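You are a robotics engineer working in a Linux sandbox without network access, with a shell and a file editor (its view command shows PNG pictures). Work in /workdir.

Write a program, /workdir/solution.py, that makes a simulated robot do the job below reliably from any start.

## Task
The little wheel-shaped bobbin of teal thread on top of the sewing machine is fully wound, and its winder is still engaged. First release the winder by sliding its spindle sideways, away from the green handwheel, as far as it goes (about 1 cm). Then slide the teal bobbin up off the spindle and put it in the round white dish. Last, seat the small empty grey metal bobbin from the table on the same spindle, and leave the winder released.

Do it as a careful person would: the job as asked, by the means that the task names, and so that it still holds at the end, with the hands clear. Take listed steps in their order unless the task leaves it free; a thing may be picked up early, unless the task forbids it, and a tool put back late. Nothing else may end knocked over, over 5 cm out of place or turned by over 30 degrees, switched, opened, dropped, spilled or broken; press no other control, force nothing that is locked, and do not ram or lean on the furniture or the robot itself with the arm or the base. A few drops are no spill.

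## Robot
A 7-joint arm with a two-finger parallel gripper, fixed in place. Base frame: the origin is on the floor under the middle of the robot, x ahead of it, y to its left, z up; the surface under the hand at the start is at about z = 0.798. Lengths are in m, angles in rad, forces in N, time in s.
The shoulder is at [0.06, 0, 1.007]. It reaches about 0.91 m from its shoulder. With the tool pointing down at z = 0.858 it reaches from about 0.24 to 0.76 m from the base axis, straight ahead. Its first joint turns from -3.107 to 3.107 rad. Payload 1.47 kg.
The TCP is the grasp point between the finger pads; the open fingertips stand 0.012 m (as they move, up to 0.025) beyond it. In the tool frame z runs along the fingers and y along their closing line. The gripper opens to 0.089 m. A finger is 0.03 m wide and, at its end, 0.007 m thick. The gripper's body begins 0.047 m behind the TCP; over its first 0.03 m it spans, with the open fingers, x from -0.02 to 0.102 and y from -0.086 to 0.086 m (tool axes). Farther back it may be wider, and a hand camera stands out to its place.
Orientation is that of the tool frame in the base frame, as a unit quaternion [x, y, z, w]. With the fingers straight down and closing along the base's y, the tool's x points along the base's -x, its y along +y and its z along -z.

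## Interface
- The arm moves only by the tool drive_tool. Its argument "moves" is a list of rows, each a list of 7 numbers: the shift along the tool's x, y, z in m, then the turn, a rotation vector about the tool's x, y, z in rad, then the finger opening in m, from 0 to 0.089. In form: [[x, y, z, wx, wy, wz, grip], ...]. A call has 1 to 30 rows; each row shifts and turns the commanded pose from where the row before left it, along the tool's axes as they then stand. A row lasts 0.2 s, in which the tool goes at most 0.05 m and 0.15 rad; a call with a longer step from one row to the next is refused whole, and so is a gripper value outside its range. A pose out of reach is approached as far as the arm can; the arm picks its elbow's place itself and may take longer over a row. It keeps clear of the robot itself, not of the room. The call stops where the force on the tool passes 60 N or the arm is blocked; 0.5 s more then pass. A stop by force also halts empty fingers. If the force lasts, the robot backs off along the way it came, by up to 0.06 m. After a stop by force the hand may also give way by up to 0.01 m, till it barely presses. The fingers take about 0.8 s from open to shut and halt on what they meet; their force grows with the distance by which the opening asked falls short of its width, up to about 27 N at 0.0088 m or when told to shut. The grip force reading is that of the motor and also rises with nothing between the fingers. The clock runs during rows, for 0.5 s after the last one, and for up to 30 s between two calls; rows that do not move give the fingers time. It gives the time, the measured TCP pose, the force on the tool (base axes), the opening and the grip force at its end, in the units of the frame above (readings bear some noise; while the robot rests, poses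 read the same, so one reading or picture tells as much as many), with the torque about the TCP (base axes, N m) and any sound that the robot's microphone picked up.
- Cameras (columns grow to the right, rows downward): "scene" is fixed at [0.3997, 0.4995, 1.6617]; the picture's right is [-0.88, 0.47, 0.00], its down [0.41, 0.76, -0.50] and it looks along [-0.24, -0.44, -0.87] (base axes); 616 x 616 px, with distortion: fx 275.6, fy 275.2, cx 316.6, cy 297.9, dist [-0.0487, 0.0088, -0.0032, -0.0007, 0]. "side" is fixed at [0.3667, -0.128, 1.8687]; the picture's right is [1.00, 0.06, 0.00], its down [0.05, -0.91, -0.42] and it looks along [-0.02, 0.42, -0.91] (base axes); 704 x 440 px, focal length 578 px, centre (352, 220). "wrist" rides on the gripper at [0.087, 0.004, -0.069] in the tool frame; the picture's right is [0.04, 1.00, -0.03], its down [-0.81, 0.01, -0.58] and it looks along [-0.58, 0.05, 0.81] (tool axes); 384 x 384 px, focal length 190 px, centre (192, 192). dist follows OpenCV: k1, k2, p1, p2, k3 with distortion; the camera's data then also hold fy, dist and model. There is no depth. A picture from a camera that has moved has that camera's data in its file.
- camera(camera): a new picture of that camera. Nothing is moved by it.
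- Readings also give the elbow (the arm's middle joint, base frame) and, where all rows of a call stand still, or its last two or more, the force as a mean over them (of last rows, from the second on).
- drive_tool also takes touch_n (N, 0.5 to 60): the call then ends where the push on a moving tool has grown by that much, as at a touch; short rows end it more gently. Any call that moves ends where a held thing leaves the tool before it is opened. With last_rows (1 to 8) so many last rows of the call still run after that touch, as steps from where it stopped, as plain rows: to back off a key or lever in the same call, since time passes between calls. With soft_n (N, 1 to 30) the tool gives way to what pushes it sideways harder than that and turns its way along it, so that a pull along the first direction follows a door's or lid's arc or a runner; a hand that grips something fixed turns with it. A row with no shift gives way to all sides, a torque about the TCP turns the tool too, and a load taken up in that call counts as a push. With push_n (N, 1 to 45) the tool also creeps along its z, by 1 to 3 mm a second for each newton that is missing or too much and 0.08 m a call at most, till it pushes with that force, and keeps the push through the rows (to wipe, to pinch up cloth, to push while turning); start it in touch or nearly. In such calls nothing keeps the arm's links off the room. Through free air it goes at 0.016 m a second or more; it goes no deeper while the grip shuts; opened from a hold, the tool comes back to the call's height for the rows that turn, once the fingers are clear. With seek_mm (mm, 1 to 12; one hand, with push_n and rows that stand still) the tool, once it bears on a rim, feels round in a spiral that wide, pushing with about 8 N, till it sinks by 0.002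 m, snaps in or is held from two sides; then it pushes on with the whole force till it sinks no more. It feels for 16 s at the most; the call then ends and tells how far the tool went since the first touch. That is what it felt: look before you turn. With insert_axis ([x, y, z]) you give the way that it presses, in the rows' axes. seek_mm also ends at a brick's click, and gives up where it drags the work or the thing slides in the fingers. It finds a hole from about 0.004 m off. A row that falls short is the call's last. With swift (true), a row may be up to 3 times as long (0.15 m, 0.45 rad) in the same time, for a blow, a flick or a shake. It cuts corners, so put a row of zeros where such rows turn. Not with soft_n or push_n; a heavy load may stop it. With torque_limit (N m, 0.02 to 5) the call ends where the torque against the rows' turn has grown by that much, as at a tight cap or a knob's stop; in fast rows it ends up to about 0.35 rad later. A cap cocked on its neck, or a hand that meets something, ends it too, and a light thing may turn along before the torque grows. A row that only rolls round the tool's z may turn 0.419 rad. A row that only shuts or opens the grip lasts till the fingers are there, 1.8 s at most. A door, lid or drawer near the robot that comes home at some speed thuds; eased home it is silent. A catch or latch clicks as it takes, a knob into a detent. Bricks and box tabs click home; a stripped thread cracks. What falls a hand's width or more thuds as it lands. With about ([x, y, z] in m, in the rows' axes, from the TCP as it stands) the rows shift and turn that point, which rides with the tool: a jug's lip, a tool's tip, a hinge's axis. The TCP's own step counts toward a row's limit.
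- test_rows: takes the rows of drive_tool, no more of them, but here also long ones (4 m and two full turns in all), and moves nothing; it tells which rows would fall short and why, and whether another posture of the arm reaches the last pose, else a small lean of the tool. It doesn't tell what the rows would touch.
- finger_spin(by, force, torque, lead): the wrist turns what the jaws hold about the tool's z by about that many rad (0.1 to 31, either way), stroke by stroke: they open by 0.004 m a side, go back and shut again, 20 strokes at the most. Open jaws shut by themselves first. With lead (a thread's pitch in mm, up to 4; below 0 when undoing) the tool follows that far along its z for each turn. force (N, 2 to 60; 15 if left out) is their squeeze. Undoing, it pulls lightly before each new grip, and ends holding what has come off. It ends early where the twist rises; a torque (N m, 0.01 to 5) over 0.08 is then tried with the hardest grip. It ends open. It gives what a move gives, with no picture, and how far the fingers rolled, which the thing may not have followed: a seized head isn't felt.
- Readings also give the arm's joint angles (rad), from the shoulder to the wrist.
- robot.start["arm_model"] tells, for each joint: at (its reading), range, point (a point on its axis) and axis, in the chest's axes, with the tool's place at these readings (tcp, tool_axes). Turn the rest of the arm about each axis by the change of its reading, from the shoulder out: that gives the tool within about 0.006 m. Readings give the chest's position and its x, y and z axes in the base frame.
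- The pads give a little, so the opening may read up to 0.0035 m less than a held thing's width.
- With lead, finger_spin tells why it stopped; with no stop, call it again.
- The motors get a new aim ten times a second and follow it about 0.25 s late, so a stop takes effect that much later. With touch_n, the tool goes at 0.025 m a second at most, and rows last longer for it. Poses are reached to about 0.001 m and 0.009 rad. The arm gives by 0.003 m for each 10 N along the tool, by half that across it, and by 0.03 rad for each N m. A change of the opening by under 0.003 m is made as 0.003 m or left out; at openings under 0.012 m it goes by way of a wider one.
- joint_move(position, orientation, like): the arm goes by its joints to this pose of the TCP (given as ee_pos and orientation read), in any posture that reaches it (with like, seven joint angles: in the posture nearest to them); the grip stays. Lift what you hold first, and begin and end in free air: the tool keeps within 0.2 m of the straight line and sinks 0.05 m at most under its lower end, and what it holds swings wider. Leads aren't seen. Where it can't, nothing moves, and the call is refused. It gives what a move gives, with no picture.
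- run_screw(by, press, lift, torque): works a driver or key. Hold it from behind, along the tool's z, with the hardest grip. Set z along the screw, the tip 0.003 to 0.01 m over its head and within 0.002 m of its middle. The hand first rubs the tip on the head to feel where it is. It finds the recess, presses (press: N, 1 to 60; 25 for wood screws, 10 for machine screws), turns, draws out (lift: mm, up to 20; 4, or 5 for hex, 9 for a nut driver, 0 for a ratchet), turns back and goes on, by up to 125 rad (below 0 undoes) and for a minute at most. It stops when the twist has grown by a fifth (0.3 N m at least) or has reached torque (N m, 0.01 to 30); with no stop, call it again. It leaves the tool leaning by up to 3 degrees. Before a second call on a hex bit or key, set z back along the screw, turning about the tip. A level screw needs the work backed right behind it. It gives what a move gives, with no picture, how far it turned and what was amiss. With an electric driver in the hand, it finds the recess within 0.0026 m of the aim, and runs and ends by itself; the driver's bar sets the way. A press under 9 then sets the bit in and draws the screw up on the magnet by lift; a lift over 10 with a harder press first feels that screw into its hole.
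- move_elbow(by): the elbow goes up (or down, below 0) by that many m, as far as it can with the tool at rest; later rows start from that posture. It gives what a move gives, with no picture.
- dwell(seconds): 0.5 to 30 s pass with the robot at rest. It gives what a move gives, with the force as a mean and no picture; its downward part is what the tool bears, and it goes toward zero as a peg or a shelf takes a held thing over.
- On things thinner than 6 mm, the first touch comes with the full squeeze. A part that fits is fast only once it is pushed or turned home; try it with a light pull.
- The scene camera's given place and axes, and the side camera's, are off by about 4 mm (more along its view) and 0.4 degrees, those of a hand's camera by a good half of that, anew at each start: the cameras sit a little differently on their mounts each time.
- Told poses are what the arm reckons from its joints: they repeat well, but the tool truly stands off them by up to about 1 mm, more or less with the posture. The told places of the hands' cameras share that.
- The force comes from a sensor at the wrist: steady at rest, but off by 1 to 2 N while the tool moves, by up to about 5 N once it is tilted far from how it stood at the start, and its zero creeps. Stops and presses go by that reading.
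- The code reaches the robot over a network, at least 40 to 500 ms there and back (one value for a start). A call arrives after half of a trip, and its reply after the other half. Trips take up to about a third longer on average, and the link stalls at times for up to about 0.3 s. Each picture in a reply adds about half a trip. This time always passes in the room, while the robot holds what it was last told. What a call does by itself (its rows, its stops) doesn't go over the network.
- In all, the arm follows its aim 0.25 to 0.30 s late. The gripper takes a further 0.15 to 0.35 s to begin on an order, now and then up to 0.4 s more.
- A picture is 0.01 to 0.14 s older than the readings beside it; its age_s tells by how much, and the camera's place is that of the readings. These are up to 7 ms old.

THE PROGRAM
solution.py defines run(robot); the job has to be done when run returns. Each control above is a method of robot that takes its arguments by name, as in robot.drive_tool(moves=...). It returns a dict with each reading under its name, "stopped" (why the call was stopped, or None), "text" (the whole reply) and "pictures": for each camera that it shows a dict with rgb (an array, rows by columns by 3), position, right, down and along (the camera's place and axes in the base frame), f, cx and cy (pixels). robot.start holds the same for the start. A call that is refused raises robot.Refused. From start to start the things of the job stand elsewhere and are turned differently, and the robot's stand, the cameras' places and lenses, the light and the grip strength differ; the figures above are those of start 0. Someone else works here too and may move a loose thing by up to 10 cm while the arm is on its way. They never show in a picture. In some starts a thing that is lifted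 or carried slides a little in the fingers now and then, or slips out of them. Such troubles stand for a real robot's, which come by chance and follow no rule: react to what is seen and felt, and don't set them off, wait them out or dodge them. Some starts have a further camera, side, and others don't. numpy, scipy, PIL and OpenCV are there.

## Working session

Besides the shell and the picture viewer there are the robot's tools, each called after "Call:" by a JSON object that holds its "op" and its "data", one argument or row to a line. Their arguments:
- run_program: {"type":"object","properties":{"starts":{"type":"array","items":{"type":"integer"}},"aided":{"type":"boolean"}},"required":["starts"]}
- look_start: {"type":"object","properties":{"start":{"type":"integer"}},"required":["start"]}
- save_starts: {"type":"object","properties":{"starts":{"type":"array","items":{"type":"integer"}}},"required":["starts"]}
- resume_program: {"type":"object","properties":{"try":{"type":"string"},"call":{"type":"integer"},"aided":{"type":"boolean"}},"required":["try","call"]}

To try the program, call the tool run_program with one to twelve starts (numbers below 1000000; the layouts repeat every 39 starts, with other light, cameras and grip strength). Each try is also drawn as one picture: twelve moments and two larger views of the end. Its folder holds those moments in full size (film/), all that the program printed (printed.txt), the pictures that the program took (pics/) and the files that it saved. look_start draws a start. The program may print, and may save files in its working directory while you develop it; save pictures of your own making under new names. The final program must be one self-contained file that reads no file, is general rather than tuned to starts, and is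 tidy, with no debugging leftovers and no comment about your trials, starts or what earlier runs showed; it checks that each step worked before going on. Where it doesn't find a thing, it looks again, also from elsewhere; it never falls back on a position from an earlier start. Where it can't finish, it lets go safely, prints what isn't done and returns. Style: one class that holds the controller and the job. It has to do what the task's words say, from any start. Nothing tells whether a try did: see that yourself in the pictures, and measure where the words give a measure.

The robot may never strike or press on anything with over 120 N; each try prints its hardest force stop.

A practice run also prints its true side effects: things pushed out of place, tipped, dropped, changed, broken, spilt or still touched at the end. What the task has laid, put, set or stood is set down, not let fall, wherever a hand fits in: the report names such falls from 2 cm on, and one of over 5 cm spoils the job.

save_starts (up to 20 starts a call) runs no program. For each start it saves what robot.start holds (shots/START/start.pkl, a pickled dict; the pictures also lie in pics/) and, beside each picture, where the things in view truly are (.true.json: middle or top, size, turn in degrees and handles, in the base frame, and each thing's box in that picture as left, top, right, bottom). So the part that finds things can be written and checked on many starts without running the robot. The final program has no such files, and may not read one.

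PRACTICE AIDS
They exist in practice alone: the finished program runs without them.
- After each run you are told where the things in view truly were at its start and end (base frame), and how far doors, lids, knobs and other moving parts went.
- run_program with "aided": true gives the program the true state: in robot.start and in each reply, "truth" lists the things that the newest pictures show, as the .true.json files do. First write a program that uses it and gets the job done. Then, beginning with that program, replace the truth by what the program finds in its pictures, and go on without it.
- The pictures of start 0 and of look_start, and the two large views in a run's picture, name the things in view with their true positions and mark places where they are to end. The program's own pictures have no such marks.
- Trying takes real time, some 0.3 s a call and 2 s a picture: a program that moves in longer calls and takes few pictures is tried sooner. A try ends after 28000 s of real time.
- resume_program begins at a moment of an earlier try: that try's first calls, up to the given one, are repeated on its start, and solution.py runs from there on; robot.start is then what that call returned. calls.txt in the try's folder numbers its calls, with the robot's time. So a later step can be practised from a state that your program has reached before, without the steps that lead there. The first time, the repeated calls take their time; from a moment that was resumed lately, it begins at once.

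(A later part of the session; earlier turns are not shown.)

```bash
cd /workdir/dev && cat -n main.py | sed -n 1,380p
```

```text
     1	"""Change the bobbin on a sewing machine's winder.
     2	
     3	The wrist camera finds the round things (bobbins, dish, winder disc) by their
     4	outlines, and touch settles heights and ends of travel. A pose of the hand is
     5	the place of its fingertips, a heading (where its camera points out) and a lean.
     6	"""
     7	
     8	from itertools import product
     9	
    10	import cv2
    11	import numpy as np
    12	from scipy.optimize import least_squares
    13	from scipy.spatial.transform import Rotation
    14	
    15	UP = np.array([0.0, 0.0, 1.0])
    16	
    17	
    18	class BobbinChanger:
    19	    """The controller and the job."""
    20	
    21	    # The hand, in tool axes from the middle of the fingertips.
    22	    FINGERTIP = 0.025
    23	    FINGER_HALF_WIDTH = 0.0125
    24	    OPEN = 0.036
    25	    WRIST_BACK = 0.272
    26	    WRIST_OFFSET = 0.076
    27	    WRIST_REACH = 0.64
    28	    BASE_CLEARANCE = 0.17
    29	    ARM_GIVE = 0.001
    30	    HAND_BALLS = np.array([(x, side * y, z, radius) for side in (1, -1) for x, y, z, radius in (
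    31	        (0, 0.016, -0.012, 0.015), (0, 0.025, -0.035, 0.017), (0, 0.04, -0.06, 0.018), (0, 0.05, -0.083, 0.024),
    32	        (0, 0.028, -0.13, 0.04), (0.087, 0.005, -0.099, 0.025), (0.055, 0, -0.135, 0.02), (-0.045, 0.008, -0.127, 0.027),
    33	        (0, 0, -0.18, 0.045), (0, 0.04, -0.19, 0.017), (0, 0, -0.23, 0.045), (0, 0, -0.28, 0.055))])
    34	
    35	    # The things. The machine's axes start on the winder disc: toward the handwheel, toward its back, up.
    36	    BOBBIN_HEIGHT = 0.0117
    37	    TOPPLE = 0.95
    38	    SPINDLE_HEIGHT = 0.018
    39	    MACHINE_HEIGHT = 0.275
    40	    ROUGH_TABLE_HEIGHT = 0.798
    41	    DISH_FLOOR = 0.008
    42	    DISH_DEPTH = 0.028
    43	    DISH_RADIUS = 0.059
    44	    MACHINE_BOXES = (((-0.34, -0.087, -1), (0.055, 0.087, -0.205)), ((-0.31, -0.05, -1), (0.055, 0.087, -0.007)),
    45	                     ((-0.06, -0.085, -1), (0.08, 0.087, -0.004)))
    46	    SPOOL_BOX = (-0.108, 0.009, -1), (-0.076, 0.041, 0.051)
    47	
    48	    # Outlines: the contrast that counts as half an edge, and level arcs as (radius, height, from, to),
    49	    # where -1 is the side away from the camera and 1 the side toward it.
    50	    BOBBIN = 0.2, ((0.0031, 0.0005, -1, 1), (0.0103, 0.0003, -1, 1), (0.0103, -0.0103, 0.4, 1))
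    51	    DISC = 0.6, ((0.012, 0.0, -0.9, 0.1), (0.012, -0.0035, 0.1, 1))
    52	    LOADED_DISC = 0.2, ((0.0103, BOBBIN_HEIGHT, -1, 1), (0.012, -0.0035, 0.1, 1))
    53	    DISH = 0.05, ((DISH_RADIUS, DISH_DEPTH, -1, 1),)
    54	
    55	    def __init__(self, robot):
    56	        self.robot = robot
    57	        self.grip = self.OPEN
    58	        self.shoulder = np.add(robot.start["chest position"], robot.start["arm_model"]["point"][0])
    59	        self.read(robot.start)
    60	        self.heading, self.lean = self.attitude()
    61	        wrist = robot.start["pictures"]["wrist"]
    62	        gaze = self.axes.T @ wrist["along"]
    63	        self.eye = self.axes.T @ (wrist["position"] - self.tip)
    64	        self.eye_pitch = np.arctan2(-gaze[0], gaze[2])
    65	        self.eye_error = np.zeros(3)
    66	        self.origin = self.machine_axes = self.facing = self.work_lean = None
    67	        self.winder = self.dish = self.stored = self.held = self.flat_lean = None
    68	        self.clutter = np.zeros((0, 3))
    69	
    70	    # ---------------------------------------------------------------- moving
    71	
    72	    def read(self, reply):
    73	        self.axes = Rotation.from_quat(reply["orientation"]).as_matrix()
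    74	        self.tip = np.array(reply["ee_pos"]) + self.FINGERTIP * self.axes[:, 2]
    75	        self.opening = reply["opening"]
    76	        return reply.get("stopped")
    77	
    78	    def holding(self):
    79	        return self.grip == 0 and self.opening > 0.008
    80	
    81	    @staticmethod
    82	    def tool_axes(heading, lean):
    83	        ahead = np.array([np.cos(heading), np.sin(heading), 0.0])
    84	        return np.c_[ahead, np.cross(ahead, UP), -UP] @ Rotation.from_rotvec([0, lean, 0]).as_matrix()
    85	
    86	    def bearing(self, point):
    87	        return np.arctan2(point[1] - self.shoulder[1], point[0] - self.shoulder[0])
    88	
    89	    def attitude(self):
    90	        """The measured heading and lean."""
    91	        ahead = self.bearing(self.tip)
    92	        heading = ahead + (np.arctan2(self.axes[0, 1], -self.axes[1, 1]) - ahead + np.pi) % (2 * np.pi) - np.pi
    93	        return heading, np.arctan2(self.axes[2, 0], -self.axes[2, 2])
    94	
    95	    def in_reach(self, tip, heading, lean):
    96	        """Whether a pose leaves the elbow bent; from full stretch it may fold the wrong way."""
    97	        along = self.tool_axes(heading, lean)[:, 2]
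    98	        span = tip - self.WRIST_BACK * along - self.shoulder
    99	        return np.hypot(span @ along, np.linalg.norm(np.cross(span, along)) - self.WRIST_OFFSET) < self.WRIST_REACH
   100	
   101	    def lean_in_reach(self, tip, heading, lean):
   102	        """The nearest lean with which a place is in reach."""
   103	        trials = (lean + way * change for change in np.arange(0, 0.6, 0.005) for way in (1, -1))
   104	        return next((trial for trial in trials if self.in_reach(tip, heading, trial)), lean)
   105	
   106	    def jaws(self, opening):
   107	        self.grip = opening
   108	        self.read(self.robot.drive_tool(moves=[[0, 0, 0, 0, 0, 0, opening]]))
   109	
   110	    def drive(self, tip, heading=None, lean=None, step=0.03, rest=0, **limits):
   111	        """Drive the fingertips along a straight line; tell why they stopped, if they did."""
   112	        self.heading = self.heading if heading is None else heading
   113	        self.lean = self.lean if lean is None else lean
   114	        first = np.r_[self.tip, self.attitude()]
   115	        last = np.r_[tip, self.heading, self.lean_in_reach(tip, self.heading, self.lean)]
   116	        count = int(max(np.linalg.norm((last - first)[:3]) / step, np.linalg.norm((last - first)[3:]) / 0.11)) + 1
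   117	        axes, tcp, rows = self.axes, self.tip - self.FINGERTIP * self.axes[:, 2], []
   118	        for pose in np.linspace(first, last, count + 1)[1:]:
   119	            next_axes = self.tool_axes(*pose[3:])
   120	            next_tcp = pose[:3] - self.FINGERTIP * next_axes[:, 2]
   121	            turn = Rotation.from_matrix(axes.T @ next_axes).as_rotvec()
   122	            rows.append(np.r_[axes.T @ (next_tcp - tcp), turn, self.grip].tolist())
   123	            axes, tcp = next_axes, next_tcp
   124	        rows += [[0, 0, 0, 0, 0, 0, self.grip]] * rest
   125	        stopped = None
   126	        while rows and not stopped:
   127	            stopped, rows = self.read(self.robot.drive_tool(moves=rows[:30], **limits)), rows[30:]
   128	        if stopped and heading is not None:
   129	            self.heading, self.lean = self.attitude()
   130	        return stopped
   131	
   132	    def move(self, tip, heading=None, lean=None, **options):
   133	        """Move through free air. Losing a load does not end the move; meeting something does."""
   134	        loaded = self.holding()
   135	        stopped = self.drive(tip, heading, lean, **options)
   136	        if stopped and loaded:
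   137	            self.jaws(0)
   138	            if not self.holding():
   139	                stopped = self.drive(tip, heading, lean, **options)
   140	        if stopped or np.linalg.norm(tip - self.tip) > 0.02:
   141	            raise RuntimeError(f"the arm was stopped on its way ({stopped or 'it fell short'})")
   142	
   143	    def travel(self, tip, heading, lean):
   144	        """Go up, across and down again, clear of the machine."""
   145	        level = max(self.origin[2] + 0.075, tip[2])
   146	        if self.tip[2] < level - 0.005:
   147	            self.move(np.r_[self.tip[:2], level])
   148	        self.move(np.r_[tip[:2], level], heading, lean)
   149	        self.move(tip, heading, lean)
   150	
   151	    def swing(self, tip, heading, lean):
   152	        """Go to a pose by the joints, elbow up and wrist unwound."""
   153	        model, axes = self.robot.start["arm_model"], self.tool_axes(heading, lean)
   154	        tcp = tip - self.FINGERTIP * axes[:, 2]
   155	
   156	        def miss(angles):
   157	            place, turned = np.array(model["tcp"]), np.array(model["tool_axes"]).T
   158	            for joint in reversed(range(7)):
   159	                turn = Rotation.from_rotvec(np.multiply(model["axis"][joint], angles[joint] - model["at"][joint]))
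   160	                place = model["point"][joint] + turn.apply(place - model["point"][joint])
   161	                turned = turn.as_matrix() @ turned
   162	            return np.r_[place + self.robot.start["chest position"] - tcp,
   163	                         0.3 * Rotation.from_matrix(turned.T @ axes).as_rotvec(), 0.05 * angles[2]]
   164	
   165	        posture = least_squares(miss, [self.bearing(tcp), 0, 0, 1.2, 0, 2.2, 0]).x
   166	        stopped = self.read(self.robot.joint_move(position=tcp.tolist(), like=posture.tolist(),
   167	                                                  orientation=Rotation.from_matrix(axes).as_quat().tolist()))
   168	        if stopped:
   169	            raise RuntimeError(f"the arm was stopped on its way ({stopped})")
   170	        self.heading, self.lean = heading, lean
   171	
   172	    def settle(self, tip):
   173	        """Bring the fingertips exactly over a place."""
   174	        self.move(tip, step=0.003, rest=2)
   175	        for _ in range(4):
   176	            if np.linalg.norm((tip - self.tip)[:2]) < 0.0004:
   177	                break
   178	            self.move((self.tip + tip) / 2, rest=2)
   179	
   180	    def touch(self, tip, force):
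   181	        """Creep toward a place; tell whether something pushed back with that force."""
   182	        return bool(self.drive(tip, step=max(0.0008, np.linalg.norm(tip - self.tip) / 29), touch_n=force))
   183	
   184	    def push_home(self, goal, way, slack, forces):
   185	        """Push harder each time, till the fingertips are at the goal and go no farther."""
   186	        for force in forces:
   187	            before = self.tip
   188	            reach = max((goal - before) @ way, 0) + slack + self.ARM_GIVE * (force + 3)
   189	            if not self.touch(before + reach * way, force):
   190	                return False
   191	            if (goal - self.tip) @ way < slack and (self.tip - before) @ way < 0.001:
   192	                break
   193	        return -2 * slack < (goal - self.tip) @ way < slack
   194	
   195	    def room(self, tip, heading, lean):
   196	        """The gaps between the hand in a pose and each of the things around."""
   197	        balls = tip + self.HAND_BALLS[:, :3] @ self.tool_axes(heading, lean).T
   198	        local = (balls - self.origin) @ self.machine_axes.T
   199	        gaps = [np.linalg.norm(local - np.clip(local, *box), axis=1) for box in (*self.MACHINE_BOXES, self.SPOOL_BOX)]
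   200	        gaps.append(np.linalg.norm((balls - self.shoulder)[:, :2], axis=1) - self.BASE_CLEARANCE)
   201	        for tops in (self.dish + self.DISH_RADIUS * self.ring(48) + self.DISH_DEPTH * UP, self.clutter):
   202	            apart = np.maximum(balls[:, None] - tops, [-np.inf, -np.inf, 0])
   203	            gaps.append(np.linalg.norm(apart, axis=2).min(axis=1, initial=1.0))
   204	        return (gaps - self.HAND_BALLS[:, 3]).min(axis=1)
   205	
   206	    def hover(self, place, above, leans, across=None):
   207	        """Go over a place with the heading and lean that leave most room down there; False if none leaves enough."""
   208	        options = []
   209	        for turn, lean in product(np.linspace(-2.9, 2.9, 59), leans):
   210	            heading = self.bearing(place) + turn
   211	            room = self.room(place + 0.005 * UP, heading, lean)
   212	            if room.min() > -0.002:
   213	                crowded = np.sum(np.maximum(1 - room / 0.02, 0) ** 2)
   214	                askew = 0 if across is None else np.cos(heading - across) ** 2
   215	                far = not self.in_reach(np.r_[place[:2], self.origin[2] + 0.05], heading, lean)
   216	                options.append((crowded + askew + 0.3 * far + 0.5 * (lean != leans[0]) + 0.02 * abs(turn), heading, lean))
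   217	        if options:
   218	            self.travel(place + above * UP, *min(options)[1:])
   219	        return bool(options)
   220	
   221	    # ---------------------------------------------------------------- seeing
   222	
   223	    @staticmethod
   224	    def prepare(picture):
   225	        """Add layers for brightness and for the colours of the job, freed of the picture's cast."""
   226	        rgb = cv2.GaussianBlur(picture["rgb"].astype(np.float32), (0, 0), 0.6)
   227	        grey, unclipped = rgb.mean(axis=2), rgb.max(axis=2) < 250
   228	        white = np.median(rgb[unclipped & (grey >= np.percentile(grey[unclipped], 75))], axis=0)
   229	        red, green, blue = np.moveaxis(np.log(rgb / white + 0.05), 2, 0)
   230	        light = grey / white.mean()
   231	        sage = np.clip(10 * light - 1, 0, 1) * np.clip(10 * np.minimum(green - red - 0.06, green - blue + 0.16), 0, 1)
   232	        return dict(picture, shade=np.log(grey + 15), red=red, green=sage, teal=(green + blue) / 2 - red,
   233	                    pale=np.clip(4 * light - 1.6, 0, 1) * (1 - sage), dark=np.clip(2.5 - 5 * light, 0, 1),
   234	                    wood=np.minimum(red - green - 0.12, red - blue - 0.24))
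   235	
   236	    def look(self):
   237	        """A new view from the wrist camera, set right for the error of its mount."""
   238	        view = self.prepare(self.robot.camera(camera="wrist")["pictures"]["wrist"])
   239	        return dict(view, position=view["position"] - self.axes @ self.eye_error, tip=self.tip, axes=self.axes)
   240	
   241	    def viewpoint(self, eye, slant):
   242	        """The hand pose that has the camera at a place in machine axes, looking down at a slant."""
   243	        lean = self.eye_pitch - slant
   244	        return self.origin + eye @ self.machine_axes - self.tool_axes(self.facing, lean) @ self.eye, self.facing, lean
   245	
   246	    @staticmethod
   247	    def sample(view, layer, points):
   248	        """The values of a layer where points of the room appear in a view."""
   249	        offset = (points - view["position"]).astype(np.float32)
   250	        x, y, depth = (offset @ np.float32(view[axis]) for axis in ("right", "down", "along"))
   251	        x, y = (np.clip(side / np.maximum(depth, 1e-3), -2, 2) for side in (x, y))
   252	        if view.get("dist") is not None:
   253	            k1, k2, p1, p2, k3 = map(float, view["dist"])
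   254	            rr = x * x + y * y
   255	            gain = 1 + rr * (k1 + rr * (k2 + rr * k3))
   256	            x, y = (x * gain + 2 * p1 * x * y + p2 * (rr + 2 * x * x),
   257	                    y * gain + 2 * p2 * x * y + p1 * (rr + 2 * y * y))
   258	        columns = np.float32(view["cx"] - 0.5 + view["f"] * x).reshape(len(x), -1)
   259	        rows = np.float32(view["cy"] - 0.5 + view.get("fy", view["f"]) * y).reshape(len(x), -1)
   260	        return cv2.remap(view[layer], columns, rows, cv2.INTER_LINEAR).reshape(x.shape)
   261	
   262	    @staticmethod
   263	    def grid(*axes):
   264	        return np.stack(np.meshgrid(*axes, indexing="ij"), axis=-1).reshape(-1, len(axes))
   265	
   266	    @staticmethod
   267	    def ring(count):
   268	        angle = np.arange(count) * 2 * np.pi / count
   269	        return np.c_[np.cos(angle), np.sin(angle), np.zeros(count)]
   270	
   271	    def search(self, score, centre, span, step):
   272	        """The best trial around a centre and its score, on ever finer grids."""
   273	        span = np.array(span, float)
   274	        step = step + np.zeros_like(span)
   275	        for _ in range(3):
   276	            trials = centre + step * self.grid(*(np.arange(-n, n + 1) for n in np.round(span / step)))
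   277	            values = np.concatenate([score(trials[i:i + 4000]) for i in range(0, len(trials), 4000)])
   278	            centre, span, step = trials[np.argmax(values)], np.minimum(span, 1.4 * step), step / 3
   279	        return centre, values.max()
   280	
   281	    def outline_score(self, views, outline):
   282	        """Scores places (with a change of radius, if given) by the edges along an outline."""
   283	        contrast, arcs = outline
   284	        ring = self.ring(32)
   285	
   286	        def score(trials):
   287	            total = 0
   288	            for view in views:
   289	                toward = view["position"] - trials[:, :3].mean(axis=0)
   290	                gap = 1.1 * np.linalg.norm(toward) / view["f"]
   291	                side = np.clip(ring @ toward / np.linalg.norm(toward[:2]), -1, 1)
   292	                spokes = [ring[(first <= side) & (side <= last)] for _, _, first, last in arcs]
   293	                points = np.concatenate([arc[0] * part + arc[1] * UP for arc, part in zip(arcs, spokes)])
   294	                outward = np.concatenate(spokes)
   295	                points = trials[:, None, :3] + points + trials[:, 3:].sum(axis=1)[:, None, None] * outward
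   296	                across, along = (np.abs(self.sample(view, "shade", points + gap * way)
   297	                                        - self.sample(view, "shade", points - gap * way))
   298	                                 for way in (outward, np.cross(UP, outward)))
   299	                total = total + ((across - along) / (across + along + contrast)).mean(axis=1)
   300	            return total / len(views)
   301	
   302	        return score
   303	
   304	    def speck_score(self, views):
   305	        """Scores places by a small dark or teal core, which is what shows of a bobbin standing on its rims."""
   306	        def contrast(view, tops):
   307	            around, core = (self.sample(view, "red", tops[:, None] - 0.002 * UP + radius * self.ring(12))
   308	                            for radius in (0.018, 0.004))
   309	            return np.sort(around, axis=1)[:, 1] - core.mean(axis=1)
   310	
   311	        return lambda tops: 0.7 * np.min([contrast(view, tops) for view in views], axis=0)
   312	
   313	    def fit(self, views, outline, centre, span, step=0.001):
   314	        return self.search(self.outline_score(views, outline), centre, span, step)
   315	
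   316	    def machine_score(self, views, height):
   317	        """Scores poses (x, y, yaw) of the machine by its green ends, pale top and dark spools."""
   318	        marks = (("green", 1.0, self.grid((-0.295, -0.265, -0.235), (-0.035, 0.005, 0.045), (-0.01, -0.11))),
   319	                 ("green", 0.6, self.grid((0.068,), (-0.025, 0.003, 0.031), (-0.04, -0.08))),
   320	                 ("green", 0.2, self.grid((-0.02, 0.0), (-0.07,), (-0.067,))),
   321	                 ("pale", 0.6, self.grid((-0.2, -0.16, -0.04, 0.035), (-0.03, 0.03), (-0.005,))),
   322	                 ("dark", 0.3, np.array([[-0.092, 0.025, 0.015], [0.0, 0.0, 0.0]])))
   323	
   324	        def score(poses):
   325	            along = np.c_[np.cos(poses[:, 2]), np.sin(poses[:, 2]), np.zeros(len(poses))]
   326	            axes = np.stack([along, np.cross(UP, along), np.broadcast_to(UP, along.shape)], axis=1)
   327	            origin = np.c_[poses[:, :2], np.full(len(poses), height)][:, None]
   328	            return sum(weight * self.sample(view, layer, origin + points @ axes).mean(axis=1)
   329	                       for layer, weight, points in marks for view in views) / len(views)
   330	
   331	        return score
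   332	
   333	    def calibrate(self, views):
   334	        """Find the error of the wrist camera's mount from where the open fingertips appear."""
   335	        edges = (((-0.008, 0.001, 0.0), (0.01, 0.001, 0.0), (0, -1, 0)),
   336	                 ((0.0128, 0.0035, 0.0), (0.0128, 0.007, 0.0), (0.7, 0, 0.7)),
   337	                 ((0.0128, 0.008, -0.002), (0.0128, 0.008, -0.015), (0, 1, 0)),
   338	                 ((0.0128, 0.009, -0.0176), (0.0128, 0.0115, -0.0176), (0.7, 0, 0.7)),
   339	                 ((0.0128, 0.012, -0.02), (0.0128, 0.012, -0.035), (0, 1, 0)))
   340	        outline = np.concatenate([np.linspace(first, last, 6) for first, last, _ in edges]) + [0, self.OPEN / 2, 0]
   341	        outward = 0.0007 * np.repeat([way for _, _, way in edges], 6, axis=0)
   342	        sides = [(sign, (outline + sign * outward) * [1, finger, 1]) for sign in (1, -1) for finger in (1, -1)]
   343	
   344	        def score(shifts):
   345	            return sum(sign * self.sample(view, "shade", view["tip"] + (shifts[:, None] + points) @ view["axes"].T)
   346	                       for sign, points in sides for view in views).mean(axis=1)
   347	
   348	        shift, _ = self.search(score, np.zeros(3), (0.016, 0.012, 0.016), 0.001)
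   349	        self.eye_error += shift
   350	        for view in views:
   351	            view["position"] = view["position"] - view["axes"] @ shift
   352	
   353	    def has_thread(self, view, top):
   354	        """Whether teal thread shows under a bobbin's top flange."""
   355	        ring, toward = self.ring(32), (view["position"] - top) * [1, 1, 0]
   356	        near = ring[ring @ toward > 0.7 * np.linalg.norm(toward)]
   357	        return self.sample(view, "teal", top - 0.006 * UP + 0.0095 * near).mean() > 0.17
   358	
   359	    # ---------------------------------------------------------------- finding
   360	
   361	    def set_machine(self, place, yaw):
   362	        self.origin = self.winder = place
   363	        self.machine_axes = Rotation.from_rotvec(yaw * UP).as_matrix().T
   364	        self.facing = self.bearing(place) + (yaw + 1.5 * np.pi - self.bearing(place)) % (2 * np.pi) - np.pi
   365	        self.work_lean = self.lean_in_reach(place + 0.05 * UP, self.facing, 0.0)
   366	
   367	    def find_machine(self):
   368	        """Find the machine roughly, then from above; look round the room if it does not show."""
   369	        height = self.ROUGH_TABLE_HEIGHT + self.MACHINE_HEIGHT
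   370	        views = [self.prepare(picture) for picture in self.robot.start["pictures"].values()]
   371	        self.jaws(self.OPEN)
   372	        for bearing in (None, 0.7, 0.0, 1.4, -0.7, -1.4, 2.1, -2.1):
   373	            if bearing is not None:
   374	                self.swing(np.r_[0.35 * np.cos(bearing), 0.35 * np.sin(bearing), height + 0.22], bearing, self.eye_pitch)
   375	                views = [self.look()]
   376	            pose, score = self.search(self.machine_score(views, height), np.r_[self.shoulder[:2], 0],
   377	                                      (0.8, 0.8, np.pi), (0.025, 0.025, 0.1))
   378	            if score < 0.8:
   379	                continue
   380	            self.set_machine(np.r_[pose[:2], height], pose[2])
```

```bash
cd /workdir/dev && cat -n main.py | sed -n 380,760p
```

```text
   380	            self.set_machine(np.r_[pose[:2], height], pose[2])
   381	            try:
   382	                self.swing(*self.viewpoint(np.array([-0.09, -0.06, 0.32]), 0.05))
   383	            except self.robot.Refused:
   384	                continue
   385	            pose, score = self.search(self.machine_score([self.look()], height), pose,
   386	                                      (0.15, 0.15, 0.6), (0.01, 0.01, 0.04))
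   387	            if score > 1.5:
   388	                self.set_machine(np.r_[pose[:2], height], pose[2])
   389	                return
   390	        raise RuntimeError("the sewing machine was not found")
   391	
   392	    def find_on_spindle(self):
   393	        """The top of the teal bobbin on the spindle, or None."""
   394	        self.jaws(self.OPEN)
   395	        for aside in (0.0, 0.025):
   396	            top, views = self.winder + self.SPINDLE_HEIGHT * UP, []
   397	            for back, up, span in ((-0.05, 0.07, 0.035), (-0.045, 0.03, 0.008), (0.0, 0.022, 0.008)):
   398	                self.move(top + [aside, back, up] @ self.machine_axes, self.facing, self.work_lean)
   399	                views.append(self.look())
   400	                if len(views) == 3:
   401	                    self.calibrate(views)
   402	                    span = 0.018
   403	                guess = np.r_[top[:2], self.winder[2] + self.SPINDLE_HEIGHT]
   404	                found, score = self.fit(views, self.BOBBIN, guess, (span, span, 0.024), (0.0012, 0.0012, 0.002))
   405	                if score > 0.27:
   406	                    top = found
   407	            if score > 0.27 and self.has_thread(views[-1], top):
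   408	                return top
   409	        return None
   410	
   411	    def find_disc(self, outline):
   412	        """Measure the winder's disc from several sides, ending over it."""
   413	        for aside in (0.0, 0.015):
   414	            views = []
   415	            for offset in ((aside - 0.01, -0.03, 0.034), (0.035, aside - 0.025, 0.034), (aside, 0.0, 0.036)):
   416	                self.move(self.winder + offset @ self.machine_axes, self.facing, self.work_lean)
   417	                views.append(self.look())
   418	            found, score = self.fit(views, outline, self.winder, (0.015, 0.015, 0.01))
   419	            if score > 0.27:
   420	                return found
   421	        raise RuntimeError("the winder does not look as it should")
   422	
   423	    def survey(self, along, back, height):
   424	        """Two views down on a spot in machine axes; wooden things there are noted as obstacles."""
   425	        self.travel(*self.viewpoint(np.array([along + 0.06, back + 0.04, height]), 0.3))
   426	        views = [self.look()]
   427	        self.move(*self.viewpoint(np.array([along - 0.06, back + 0.04, height]), 0.3))
   428	        views.append(self.look())
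   429	        around = np.arange(-0.25, 0.25, 0.005)
   430	        tops = self.origin + self.grid(along + around, back + around, [0.026 - self.MACHINE_HEIGHT]) @ self.machine_axes
   431	        self.clutter = tops[np.all([self.sample(view, "wood", tops) > 0 for view in views], axis=0)]
   432	        return views
   433	
   434	    def spot_dish(self, views, guess, span, step, least):
   435	        """Note the middle of the dish's floor if its rim shows near a guess."""
   436	        found, score = self.fit(views, self.DISH, np.r_[guess, 0], (span, span, 0, 0.007), step)
   437	        if score > least:
   438	            self.dish = found[:3]
   439	        return score > least
   440	
   441	    def find_dish(self):
   442	        """Survey the table till the dish shows; return those views."""
   443	        for along, back, height in ((-0.05, -0.22, 0.16), (0.1, -0.22, 0.1), (-0.27, -0.22, 0.16), (0.17, 0.0, 0.2)):
   444	            guess = self.origin + [along, back, self.DISH_FLOOR - self.MACHINE_HEIGHT] @ self.machine_axes
   445	            views = self.survey(along, back, height)
   446	            if self.spot_dish(views, guess, 0.22, 0.003, 0.36):
   447	                return views
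   448	        raise RuntimeError("the white dish was not found")
   449	
   450	    def resting(self, places):
   451	        """Where the top of a bobbin would be at each place: on the table, in the dish or on the machine."""
   452	        local = ((places - self.origin) @ self.machine_axes.T)[:, :2]
   453	        in_dish = np.linalg.norm((places - self.dish)[:, :2], axis=1) < self.DISH_RADIUS - 0.01
   454	        height = self.DISH_FLOOR * in_dish - self.MACHINE_HEIGHT
   455	        for low, high in self.MACHINE_BOXES:
   456	            height[np.all((low[:2] < local) & (local < high[:2]), axis=1)] = high[2]
   457	        return np.c_[places[:, :2], self.origin[2] + height + self.BOBBIN_HEIGHT]
   458	
   459	    def spot_bobbin(self, views, guess, span, least, others=()):
   460	        """The top of a loose bobbin near a guess, or None, and whether it lies flat."""
   461	        for flat, shape in ((True, self.outline_score(views, self.BOBBIN)), (False, self.speck_score(views))):
   462	            def score(places):
   463	                taken = sum(np.linalg.norm((places - other)[:, :2], axis=1) < 0.018 for other in others)
   464	                behind = (places - self.origin) @ self.machine_axes[1] > 0.08
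   465	                return shape(self.resting(places)) - taken - behind
   466	
   467	            place, found = self.search(score, guess, (span, span, 0), 0.001 + span / 300)
   468	            if found > least:
   469	                return self.resting(place[None])[0], flat
   470	        return None, False
   471	
   472	    # ---------------------------------------------------------------- handling
   473	
   474	    def grip_on_spindle(self, top):
   475	        """Take the bobbin on the spindle by its flanges, clear of the wider disc below."""
   476	        self.settle(top + 0.008 * UP)
   477	        for depth in (0.014, 0.011, 0.008):
   478	            self.touch(top - depth * UP, 3)
   479	            self.jaws(0)
   480	            if self.holding() and self.opening < 0.023:
   481	                return
   482	            self.jaws(self.OPEN)
   483	        raise RuntimeError("the bobbin on the spindle could not be gripped")
   484	
   485	    def slide_winder(self, distance):
   486	        """Slide the spindle away from the handwheel, up to its stop."""
   487	        away = -self.machine_axes[0]
   488	        if not self.push_home(self.tip + distance * away, away, 0.004, (6, 9, 18, 30, 48)):
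   489	            raise RuntimeError("the winder did not come to its stop")
   490	
   491	    def pull_off(self):
   492	        """Pull the gripped bobbin straight up, twisting it to and fro if it sits tight."""
   493	        clear = self.tip + 0.024 * UP
   494	        if self.touch(clear, 8):
   495	            for twist in (0.3, -0.3) * 7:
   496	                if self.tip[2] > clear[2] - 0.003 or not self.holding():
   497	                    break
   498	                self.drive(self.tip + 0.004 * UP, self.facing + twist)
   499	        self.move(clear + 0.005 * UP, self.facing, step=0.003)
   500	
   501	    def fetch(self, teal):
   502	        """Search for a loose bobbin and pick it up. If that takes an awkward grip, lay it down in the open."""
   503	        spots = (0.08, -0.22, 0.04), (-0.1, -0.22, 0.04), (-0.04, 0.0, 0.22), (0.17, -0.02, 0.2), (-0.2, -0.22, 0.04)
   504	        for least, spot in product((0.33, 0.22), spots):
   505	            others = [place for place in (self.winder, self.stored) if place is not None]
   506	            for _ in range(3):
   507	                self.grip = self.OPEN
   508	                views = self.survey(*spot)
   509	                seen, flat = self.spot_bobbin(views, self.origin + spot @ self.machine_axes, 0.18, least, others)
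   510	                if seen is None:
   511	                    break
   512	                top, flat = self.close_in(seen, flat)
   513	                if top is not None and self.pick_up(top, flat, teal):
   514	                    if self.flat_lean != self.work_lean:
   515	                        self.put_down()
   516	                    return
   517	                others.append(seen)
   518	        raise RuntimeError(f"the {'teal' if teal else 'empty'} bobbin was not found within reach")
   519	
   520	    def close_in(self, top, flat):
   521	        """Lower the open fingers to just over a loose bobbin; its top, or None, and whether it lies flat."""
   522	        leans = (self.work_lean, -0.3, -0.2, -0.1, 0.4) if flat else (-0.3, -0.2, -0.1)
   523	        if not self.hover(top - self.BOBBIN_HEIGHT * UP, 0.13, leans):
   524	            return None, flat
   525	        for above in (0.04, 0.014):
   526	            views = [self.look()]
   527	            found, score = self.fit(views, self.BOBBIN, top, (0.012, 0.012, 0))
   528	            if score > (0.25 if flat else 0.42):
   529	                top, flat = found, True
   530	            elif flat or self.search(self.speck_score(views), top, (0.004, 0.004, 0), 0.001)[1] < 0.25:
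   531	                return None, flat
   532	            if self.touch(top + above * UP, 6):
   533	                return None, flat
   534	        return top, flat
   535	
   536	    def pick_up(self, top, flat, teal, retry=True):
   537	        """Touch down round the bobbin under the fingers and lift it by its rims, unless it is gone or the other one."""
   538	        if self.touch(top - 0.022 * UP, 2.5) and self.tip[2] < top[2] - 0.003:
   539	            top = self.tip + (self.BOBBIN_HEIGHT - self.FINGER_HALF_WIDTH * abs(self.axes[2, 0])) * UP
   540	            self.move(self.tip + 0.0007 * UP)
   541	            if flat:
   542	                view = self.look()
   543	                top, score = self.fit([view], self.BOBBIN, top, (0.004, 0.004, 0))
   544	                if score < 0.25 or self.has_thread(view, top) != teal:
   545	                    return False
   546	            self.jaws(0)
   547	            if 0.018 < self.opening < 0.026:
   548	                top, _ = self.fit([self.look()], self.BOBBIN, top, (0.005, 0.005, 0))
   549	                self.held = self.axes.T @ (top - self.tip)
   550	                self.flat_lean = self.lean if flat else self.lean + self.TOPPLE
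   551	                self.move(self.tip + 0.03 * UP, step=0.01)
   552	                return True
   553	            self.jaws(self.OPEN)
   554	        return (retry and self.hover(top - self.BOBBIN_HEIGHT * UP, 0.06, (self.lean,), across=self.heading)
   555	                and self.pick_up(top, flat, teal, retry=False))
   556	
   557	    def put_down(self):
   558	        """Lay a held bobbin flat on the barest patch of table in front of the machine."""
   559	        if not self.holding():
   560	            return
   561	        views = self.find_dish()
   562	        places = self.grid(np.arange(-0.2, 0.13, 0.01), np.arange(-0.28, -0.17, 0.02), [-self.MACHINE_HEIGHT])
   563	        places = self.origin + places @ self.machine_axes
   564	        patch = self.grid(np.linspace(-1, 1, 21), np.linspace(-1, 1, 21), [0])
   565	        busy = sum(np.ptp(self.sample(view, "shade", places[:, None] + size * patch), axis=1) / size
   566	                   for view in views for size in (0.02, 0.035, 0.05))
   567	        for place in places[np.argsort(busy)]:
   568	            if np.linalg.norm(place - self.dish) > 0.1 and self.hover(place, 0.05, (self.flat_lean,)):
   569	                self.touch(place - 0.012 * UP, 2.5)
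   570	                self.jaws(self.OPEN)
   571	                return
   572	        raise RuntimeError("there is no room to lay the bobbin down")
   573	
   574	    def lay_in_dish(self):
   575	        """Set the held bobbin down in the dish, unless that has been moved or the bobbin is lost on the way."""
   576	        if not self.hover(self.dish, 0.13, (self.work_lean, self.work_lean - 0.25)):
   577	            raise RuntimeError("the hand has no room over the dish")
   578	        for above, least in ((0.05, 0.33), (0.016, 0.27)):
   579	            if not (self.holding() and self.spot_dish([self.look()], self.dish, 0.02, 0.0015, least)):
   580	                return
   581	            if self.touch(self.dish + above * UP, 6):
   582	                return
   583	        if self.holding() and self.touch(self.dish - 0.012 * UP, 2.5):
   584	            if self.spot_dish([self.look()], self.dish, 0.015, 0.001, 0.2):
   585	                self.jaws(0.028)
   586	
   587	    def seen_in_dish(self):
   588	        """Rise over the dish and look for the bobbin in it."""
   589	        self.grip, views = 0.028, []
   590	        for above in (0.07, 0.13):
   591	            self.move(self.dish + above * UP, step=0.015)
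   592	            views.append(self.look())
   593	        if self.spot_dish(views[1:], self.dish, 0.02, 0.0015, 0.33):
   594	            self.stored, _ = self.spot_bobbin(views, self.dish, 0.035, 0.22)
   595	        return self.stored is not None
   596	
   597	    def look_at_held(self, height=None):
   598	        """The held bobbin's foot from the fingertips: as slid along the fingers, or at a felt height."""
   599	        outline = self.outline_score([self.look()], self.BOBBIN)
   600	        if height is None:
   601	            held, score = self.search(lambda trials: outline(self.tip + trials @ self.axes.T),
   602	                                      self.held, (0, 0.003, 0.016), 0.0007)
   603	        else:
   604	            top, score = self.search(outline, np.r_[self.tip[:2], height], (0.014, 0.014, 0), 0.0007)
   605	            held = self.axes.T @ (top - self.tip)
   606	        if score > 0.22:
   607	            self.held = held
   608	        return self.axes @ self.held - self.BOBBIN_HEIGHT * UP
   609	
   610	    def thread_on_spindle(self):
   611	        """Lower the held bobbin over the spindle; tell whether that now holds it sideways."""
   612	        self.travel(self.winder + [0, -0.03, 0.04] @ self.machine_axes, self.facing, self.work_lean)
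   613	        if not self.holding():
   614	            return False
   615	        self.winder = self.find_disc(self.DISC)
   616	        point = self.winder + self.SPINDLE_HEIGHT * UP
   617	        foot = self.look_at_held()
   618	        for along, back in ((0, 0), (0, 0), (0, 1), (0, -1), (1, 0), (-1, 0)):
   619	            if not self.holding() or foot[2] > 0.012:
   620	                break
   621	            aim = point - foot + 0.002 * np.array([along, back, 0]) @ self.machine_axes
   622	            self.settle(aim + 0.006 * UP)
   623	            self.touch(aim - 0.018 * UP, 3)
   624	            stop = self.tip
   625	            if self.touch(stop - 0.007 * self.machine_axes[1], 4) and self.holding():
   626	                self.move(stop, step=0.001)
   627	                self.touch(stop - 0.03 * UP, 10)
   628	                return True
   629	            foot = self.look_at_held(point[2] + self.BOBBIN_HEIGHT)
   630	            self.move(self.tip + 0.008 * UP)
   631	        return False
   632	
   633	    def press_down(self):
   634	        """Let go of the bobbin on the spindle and press it home, a fingertip on each side of the spindle."""
   635	        centre = self.tip + self.axes @ self.held
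   636	        seat = np.r_[centre[:2], self.winder[2] + self.BOBBIN_HEIGHT + 0.004 * np.sin(self.lean)]
   637	        self.jaws(0.03)
   638	        self.move(seat + 0.022 * UP, step=0.01)
   639	        self.jaws(0.0125)
   640	        self.settle(seat + 0.02 * UP)
   641	        if not self.push_home(seat, -UP, 0.0025, (10, 16, 30, 42, 52)):
   642	            raise RuntimeError("the empty bobbin did not go home")
   643	        self.move(self.tip + 0.0015 * UP)
   644	
   645	    # ---------------------------------------------------------------- the job
   646	
   647	    def release_winder(self):
   648	        self.find_machine()
   649	        top = self.find_on_spindle()
   650	        if top is None:
   651	            raise RuntimeError("the teal bobbin was not found on the winder")
   652	        self.origin = self.winder = top - self.SPINDLE_HEIGHT * UP
   653	        self.flat_lean = self.work_lean
   654	        self.grip_on_spindle(top)
   655	        self.slide_winder(0.012)
   656	        self.winder = np.r_[self.tip[:2], self.origin[2]]
   657	
   658	    def store_teal_bobbin(self):
   659	        for _ in range(4):
   660	            self.pull_off()
   661	            top = None if self.holding() else self.find_on_spindle()
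   662	            if top is None:
   663	                break
   664	            self.grip_on_spindle(top)
   665	        else:
   666	            raise RuntimeError("the teal bobbin did not come off the spindle")
   667	        self.winder = self.find_disc(self.DISC)
   668	        self.origin = np.r_[self.origin[:2], self.winder[2]]
   669	        for _ in range(8):
   670	            self.find_dish()
   671	            if not self.holding():
   672	                self.fetch(teal=True)
   673	                continue
   674	            self.lay_in_dish()
   675	            if not self.holding() and self.seen_in_dish():
   676	                return
   677	        raise RuntimeError("the teal bobbin did not get into the dish")
   678	
   679	    def seat_empty_bobbin(self):
   680	        released = self.winder
   681	        for _ in range(8):
   682	            self.fetch(teal=False)
   683	            if self.holding() and self.thread_on_spindle():
   684	                break
   685	            self.put_down()
   686	        else:
   687	            raise RuntimeError("the empty bobbin did not go onto the spindle")
   688	        self.press_down()
   689	        self.slide_winder(0.004 + (self.tip - released) @ self.machine_axes[0])
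   690	        self.move(self.tip + [0.002, 0, 0.02] @ self.machine_axes, step=0.005)
   691	        self.jaws(self.OPEN)
   692	        if (self.find_disc(self.LOADED_DISC) - released) @ self.machine_axes[0] > 0.003:
   693	            raise RuntimeError("the winder did not stay released")
   694	
   695	    def withdraw(self):
   696	        """Let go of whatever is still held, and take the hand away."""
   697	        if self.flat_lean is not None:
   698	            if self.holding() and np.linalg.norm(self.tip - self.winder) < 0.02:
   699	                self.jaws(0.03)
   700	            self.put_down()
   701	            self.travel(self.origin + [0, -0.2, 0.075] @ self.machine_axes, self.facing, self.work_lean)
   702	            self.move(self.tip + 0.1 * UP)
   703	
   704	    def run(self):
   705	        steps = [(self.release_winder, "release the winder"),
   706	                 (self.store_teal_bobbin, "put the teal bobbin in the dish"),
   707	                 (self.seat_empty_bobbin, "seat the empty bobbin on the released winder")]
   708	        troubles = RuntimeError, self.robot.Refused
   709	        try:
   710	            while steps:
   711	                steps[0][0]()
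   712	                steps.pop(0)
   713	        except troubles as trouble:
   714	            print(f"Stopped: {trouble}. Not done: {'; '.join(name for _, name in steps)}.")
   715	        try:
   716	            self.withdraw()
   717	        except troubles as trouble:
   718	            print(f"The hand is not clear: {trouble}.")
   719	
   720	
   721	def run(robot):
   722	    BobbinChanger(robot).run()
```

```bash
cd /workdir/dev && cat wrap.py; echo ------; cat hook_drop.py; echo ------; cat sumlog.py; echo -----; cat ed.py; echo; cat ../solution.py | tail -60; ls
```

```text
# ---- development wrapper
import pickle, time, functools, traceback
np.set_printoptions(precision=1, suppress=True, linewidth=200)
def run(robot):
    LOG=open('log.txt','w'); T={}; pics=[]; depth=[0]; stack=[]
    def log(*a): print(' '*depth[0]+str(a[0]),*a[1:],file=LOG,flush=True)
    def truth(o):
        for t in o.get('truth') or []:
            T['dish2' if t['name']=='sorting dish' and 'top' not in t else t['name']]=t
    class R:
        start=robot.start; Refused=robot.Refused; camera0=staticmethod(robot.camera)
        def __getattr__(s,n):
            def f(**k):
                o=getattr(robot,n)(**k); truth(o); s.last=o
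                if n=='camera':
                    pics.append(dict(tag=(stack or ['hook'])[-1],pic=o['pictures'][k['camera']],T=dict(T),tip=J.tip,axes=J.axes,opening=J.opening,err=J.eye_error.copy()))
                    log('PIC',len(pics)-1,*[(m[0],fmt(np.array(T[m]['centre'])),T[m]['tilt']) for m in('bobbin','empty bobbin') if m in T],T.get('bobbin winder',{}).get('now'))
                elif (o.get('stopped') and 'as much as' not in o['stopped']) or 'sound' in o['text'] or 'out of reach' in o['text']: log('TEXT',o.get('stopped'),[l for l in o['text'].split('\n') if 'sound' in l or 'out of reach' in l])
                return o
            return f
    truth(robot.start); r=R(); J=BobbinChanger(r); W0=[]
    def fmt(x):
        if isinstance(x,np.ndarray) and x.shape in((3,),(4,)):
            if x[2]>0.5 and abs(x[2]-1)<0.6 and J.origin is not None:
                if not W0 and 'bobbin winder' in T:
                    w=T['bobbin winder']; a=np.array(w['axis']); a/=np.linalg.norm(a); W0.extend([np.array(w['centre']),np.array([a,np.cross(UP,a),UP])])
                c,M=W0 or (J.origin,J.machine_axes); return 'm'+str(1000*np.r_[M@(x[:3]-c),x[3:]])
            return str(1000*x)
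        if isinstance(x,(float,np.floating)): return '%.4g'%x
        if isinstance(x,tuple) and len(x)==2 and isinstance(x[0],np.ndarray): return fmt(x[0])+(' flat=%d'%x[1] if isinstance(x[1],bool) else ' SCORE %.2f'%x[1])
        if isinstance(x,(bool,np.bool_,int,type(None))): return str(x)
        return '.'
    def wrap(n,quiet):
        g=getattr(J,n)
        def f(*a,**k):
            if not quiet: log('>'+n,*map(fmt,a)); stack.append(n); depth[0]+=1
            try: v=g(*a,**k)
            finally:
                if not quiet: depth[0]-=1; stack.pop()
            if n=='drive': log('drive t=%.0f'%r.last['t'],fmt(J.tip),'err',1000*(J.machine_axes@(J.tip-a[0])),'F',r.last['force'],'q4',r.last['joint angles'][3],'op',J.opening,k.get('touch_n',''),'STOP' if v else '')
            elif n=='jaws': log('jaws',a[0],J.opening,r.last['force'])
            elif n=='hover': log('heading %.1f/%.2f/%.0f'%(J.heading-J.bearing(a[0]),J.lean,1000*J.room(a[0],J.heading,J.lean).min()) if v else 'heading NONE',len(J.clutter),r.last['joint angles'])
            else: log('<'+n,stack[-1:] if quiet else '',fmt(v),*(['held',fmt(J.held)] if n in('pick_up','look_at_held') else []))
            return v
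        setattr(J,n,f)
    for n in 'drive jaws search has_thread hover'.split(): wrap(n,True)
    skip='drive jaws search has_thread hover room resting read holding tool_axes bearing attitude in_reach lean_in_reach crowding move travel touch settle prepare look viewpoint sample grid ring fit run'.split()
    for n,g in vars(BobbinChanger).items():
        if callable(g) and not n.startswith('_') and n not in skip and not n.endswith('_score'): wrap(n,False)
    if 'hook' in globals(): hook(J,r,T,log)
    t=time.process_time()
    try: J.run()
    finally:
        log('END t',r.last.get('t'),'cpu %.0f'%(time.process_time()-t),'lean',J.work_lean); pickle.dump(pics,open('log.pkl','wb'))
------


def hook(J,r,T,log):
    """Misplace each bobbin once, on purpose, to exercise the recovery."""
    rng=np.random.default_rng(int(1e6*abs(r.start['pictures']['wrist']['position'][0])))
    lay,thread,done=J.lay_in_dish,J.thread_on_spindle,set()
    def report(what,name):
        J.travel(J.dish+0.13*UP,J.bearing(J.dish),0.1); J.look()
        e=T[name]; print(what,name,np.round(1000*J.machine_axes@(e['centre']-J.origin)),'tilt',e['tilt']); log('HOOK done'); J.jaws(0)
    def stand(name):
        J.put_down(); top,_=J.close_in(J.resting(J.tip[None])[0],False); J.pick_up(top,False,True); J.flat_lean+=0.35; J.put_down(); J.move(J.tip+0.05*UP); J.look(); report('stood',name)
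    def wall(name):
        p=J.origin+[rng.uniform(-0.02,0.05),rng.uniform(-0.12,-0.11),-0.275]@J.machine_axes
        assert J.hover(p,0.03,(-0.2,-0.3)); J.touch(p-0.012*UP,2.5); J.jaws(0.03); J.look(); report('wall',name)
    acts=[stand,wall][::rng.choice([1,-1])]
    def lay2():
        if 't' in done: return lay()
        done.add('t'); acts[0]('bobbin')
    def thread2():
        if 'e' in done: return thread()
        done.add('e'); acts[1]('empty bobbin')
    J.lay_in_dish,J.thread_on_spindle=lay2,thread2
------
import sys,re,glob
for f in sorted(glob.glob(f'/workdir/runs/{sys.argv[1]}_start*/log.txt'),key=lambda f:int(f.split('start')[1].split('/')[0])):
    L=open(f).read().split('\n'); print('==',f.split('/')[3],[l for l in L if l.startswith('END')])
    o=[];last=None
    for l in L:
        m=re.search(r"<search \['(\w+)'\].*SCORE (\S+)",l)
        if m:
            if m[1]!=last: o.append(m[1].replace('find_','').replace('spot_','')[:6]+':')
            o.append(m[2].lstrip('0')); last=m[1]
    print('  ',' '.join(o))
    print('  ',' '.join(l.split()[1] for l in L if 'heading' in l),'| touch',' '.join('%s@%s%s'%(m[2],m[1].split()[-1],'' if m[3] else '!') for m in (re.search(r'm\[(.*?)\] err.* op \S+ (\S+) (STOP)?$',l) for l in L) if m),'|',[l.split('held')[-1] for l in L if ' held ' in l],[l.strip() for l in L if 'PIC' in l][-1][6:])
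    for l in L:
        if 'TEXT' in l or re.search(r'<(?!has_thread)\w+ +False|<find_on_spindle +None',l): print('   !!',l.strip()[:200])
-----
import re
def edit(pairs,f='main.py'):
    s=open(f).read()
    for a,b in pairs:
        assert s.count(a)==1,(s.count(a),a); s=s.replace(a,b)
    open(f,'w').write(s)
def method(name,text,f='main.py'):
    s=open(f).read(); m=re.search(r'    def %s\(.*?\n(?=\n    (def |@|# -)|\n\ndef )'%name,s,re.S); assert m,name
    open(f,'w').write(s[:m.start()]+text.strip('\n')+'\n'+s[m.end():])

import numpy as np, cv2
from scipy.spatial.transform import Rotation as R
def run(robot):
    S=[robot.start]; A0=R.from_quat(S[0]['orientation']).as_matrix(); t0=np.array(S[0]['ee_pos'])+0.025*A0[:,2]
    ahead=A0[:,0]*[1,1,0]; ahead/=np.linalg.norm(ahead); U=np.array([0,0,1.]); t0=t0-0.001*ahead
    def go(v,n,g,w=(0,0,0),**k):
        A=R.from_quat(S[0]['orientation']).as_matrix(); rows=[]
        for i in range(n): rows.append(list(A.T@np.array(v)/n)+list(np.array(w)/n)+[g]); A=A@R.from_rotvec(np.array(w)/n).as_matrix()
        S[0]=o=robot.drive_tool(moves=rows,**k); return o
    def to(t,A1,g,n=8):
        A=R.from_quat(S[0]['orientation']).as_matrix(); go(t-0.025*A1[:,2]-S[0]['ee_pos'],n,g,R.from_matrix(A.T@A1).as_rotvec())
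    go([0,0,0.02],3,0.0125); print('shut force',go([0,0,0],6,0)['finger_force'])
    for lean,g,g2 in ((0.19,0.0125,0.0125),(0.19,0.009,0.009),(0.19,0.016,0.016),(0.19,0.016,0.012),(0.19,0.016,0.009),(0.6,0.0125,0.0125),(0.9,0.0125,0.0125)):
        A=A0@R.from_rotvec([0,lean-0.19,0]).as_matrix(); t=t0+(0.0125*A[:,0]-0.002*U if lean>0.3 else 0)
        go([0,0,0],4,0.03); to(t+0.02*U,A,g); to(t+0.004*U,A,g); to(t+0.001*U,A,g,3); out=[]; gg=g
        for i in range(10):
            o=go([0,0,-0.006],3,gg); out.append('%.0f/%.1f/%.0f'%(o['force'][2],1000*o['opening'],o['finger_force']))
            if o['force'][2]>18: gg=g2
            if o['force'][2]>50 or o['opening']>0.024 or o['stopped']: break
        print(lean,g,g2,*out,o['force'])
        to(t+0.02*U,A,gg)
__pycache__
a.png
b.png
base.py
bias.py
collect.py
common.py
e1.py
e2.py
e3.py
e4.py
ed.py
geo.py
hook_drop.py
inhand.py
m_scene_0.png
m_scene_1.png
m_scene_2.png
m_side_0.png
m_side_1.png
m_side_2.png
m_wrist_0.png
m_wrist_1.png
m_wrist_2.png
main.py
main_v1.py
main_v2.py
mont.py
off.py
show.py
sumlog.py
t1.py
t10.py
t11.py
t12.py
t13.py
t14.py
t15.py
t2.py
t3.py
t4.py
t5.py
t6.py
t7.py
t8.py
t9.py
vis.py
wrap.py
```

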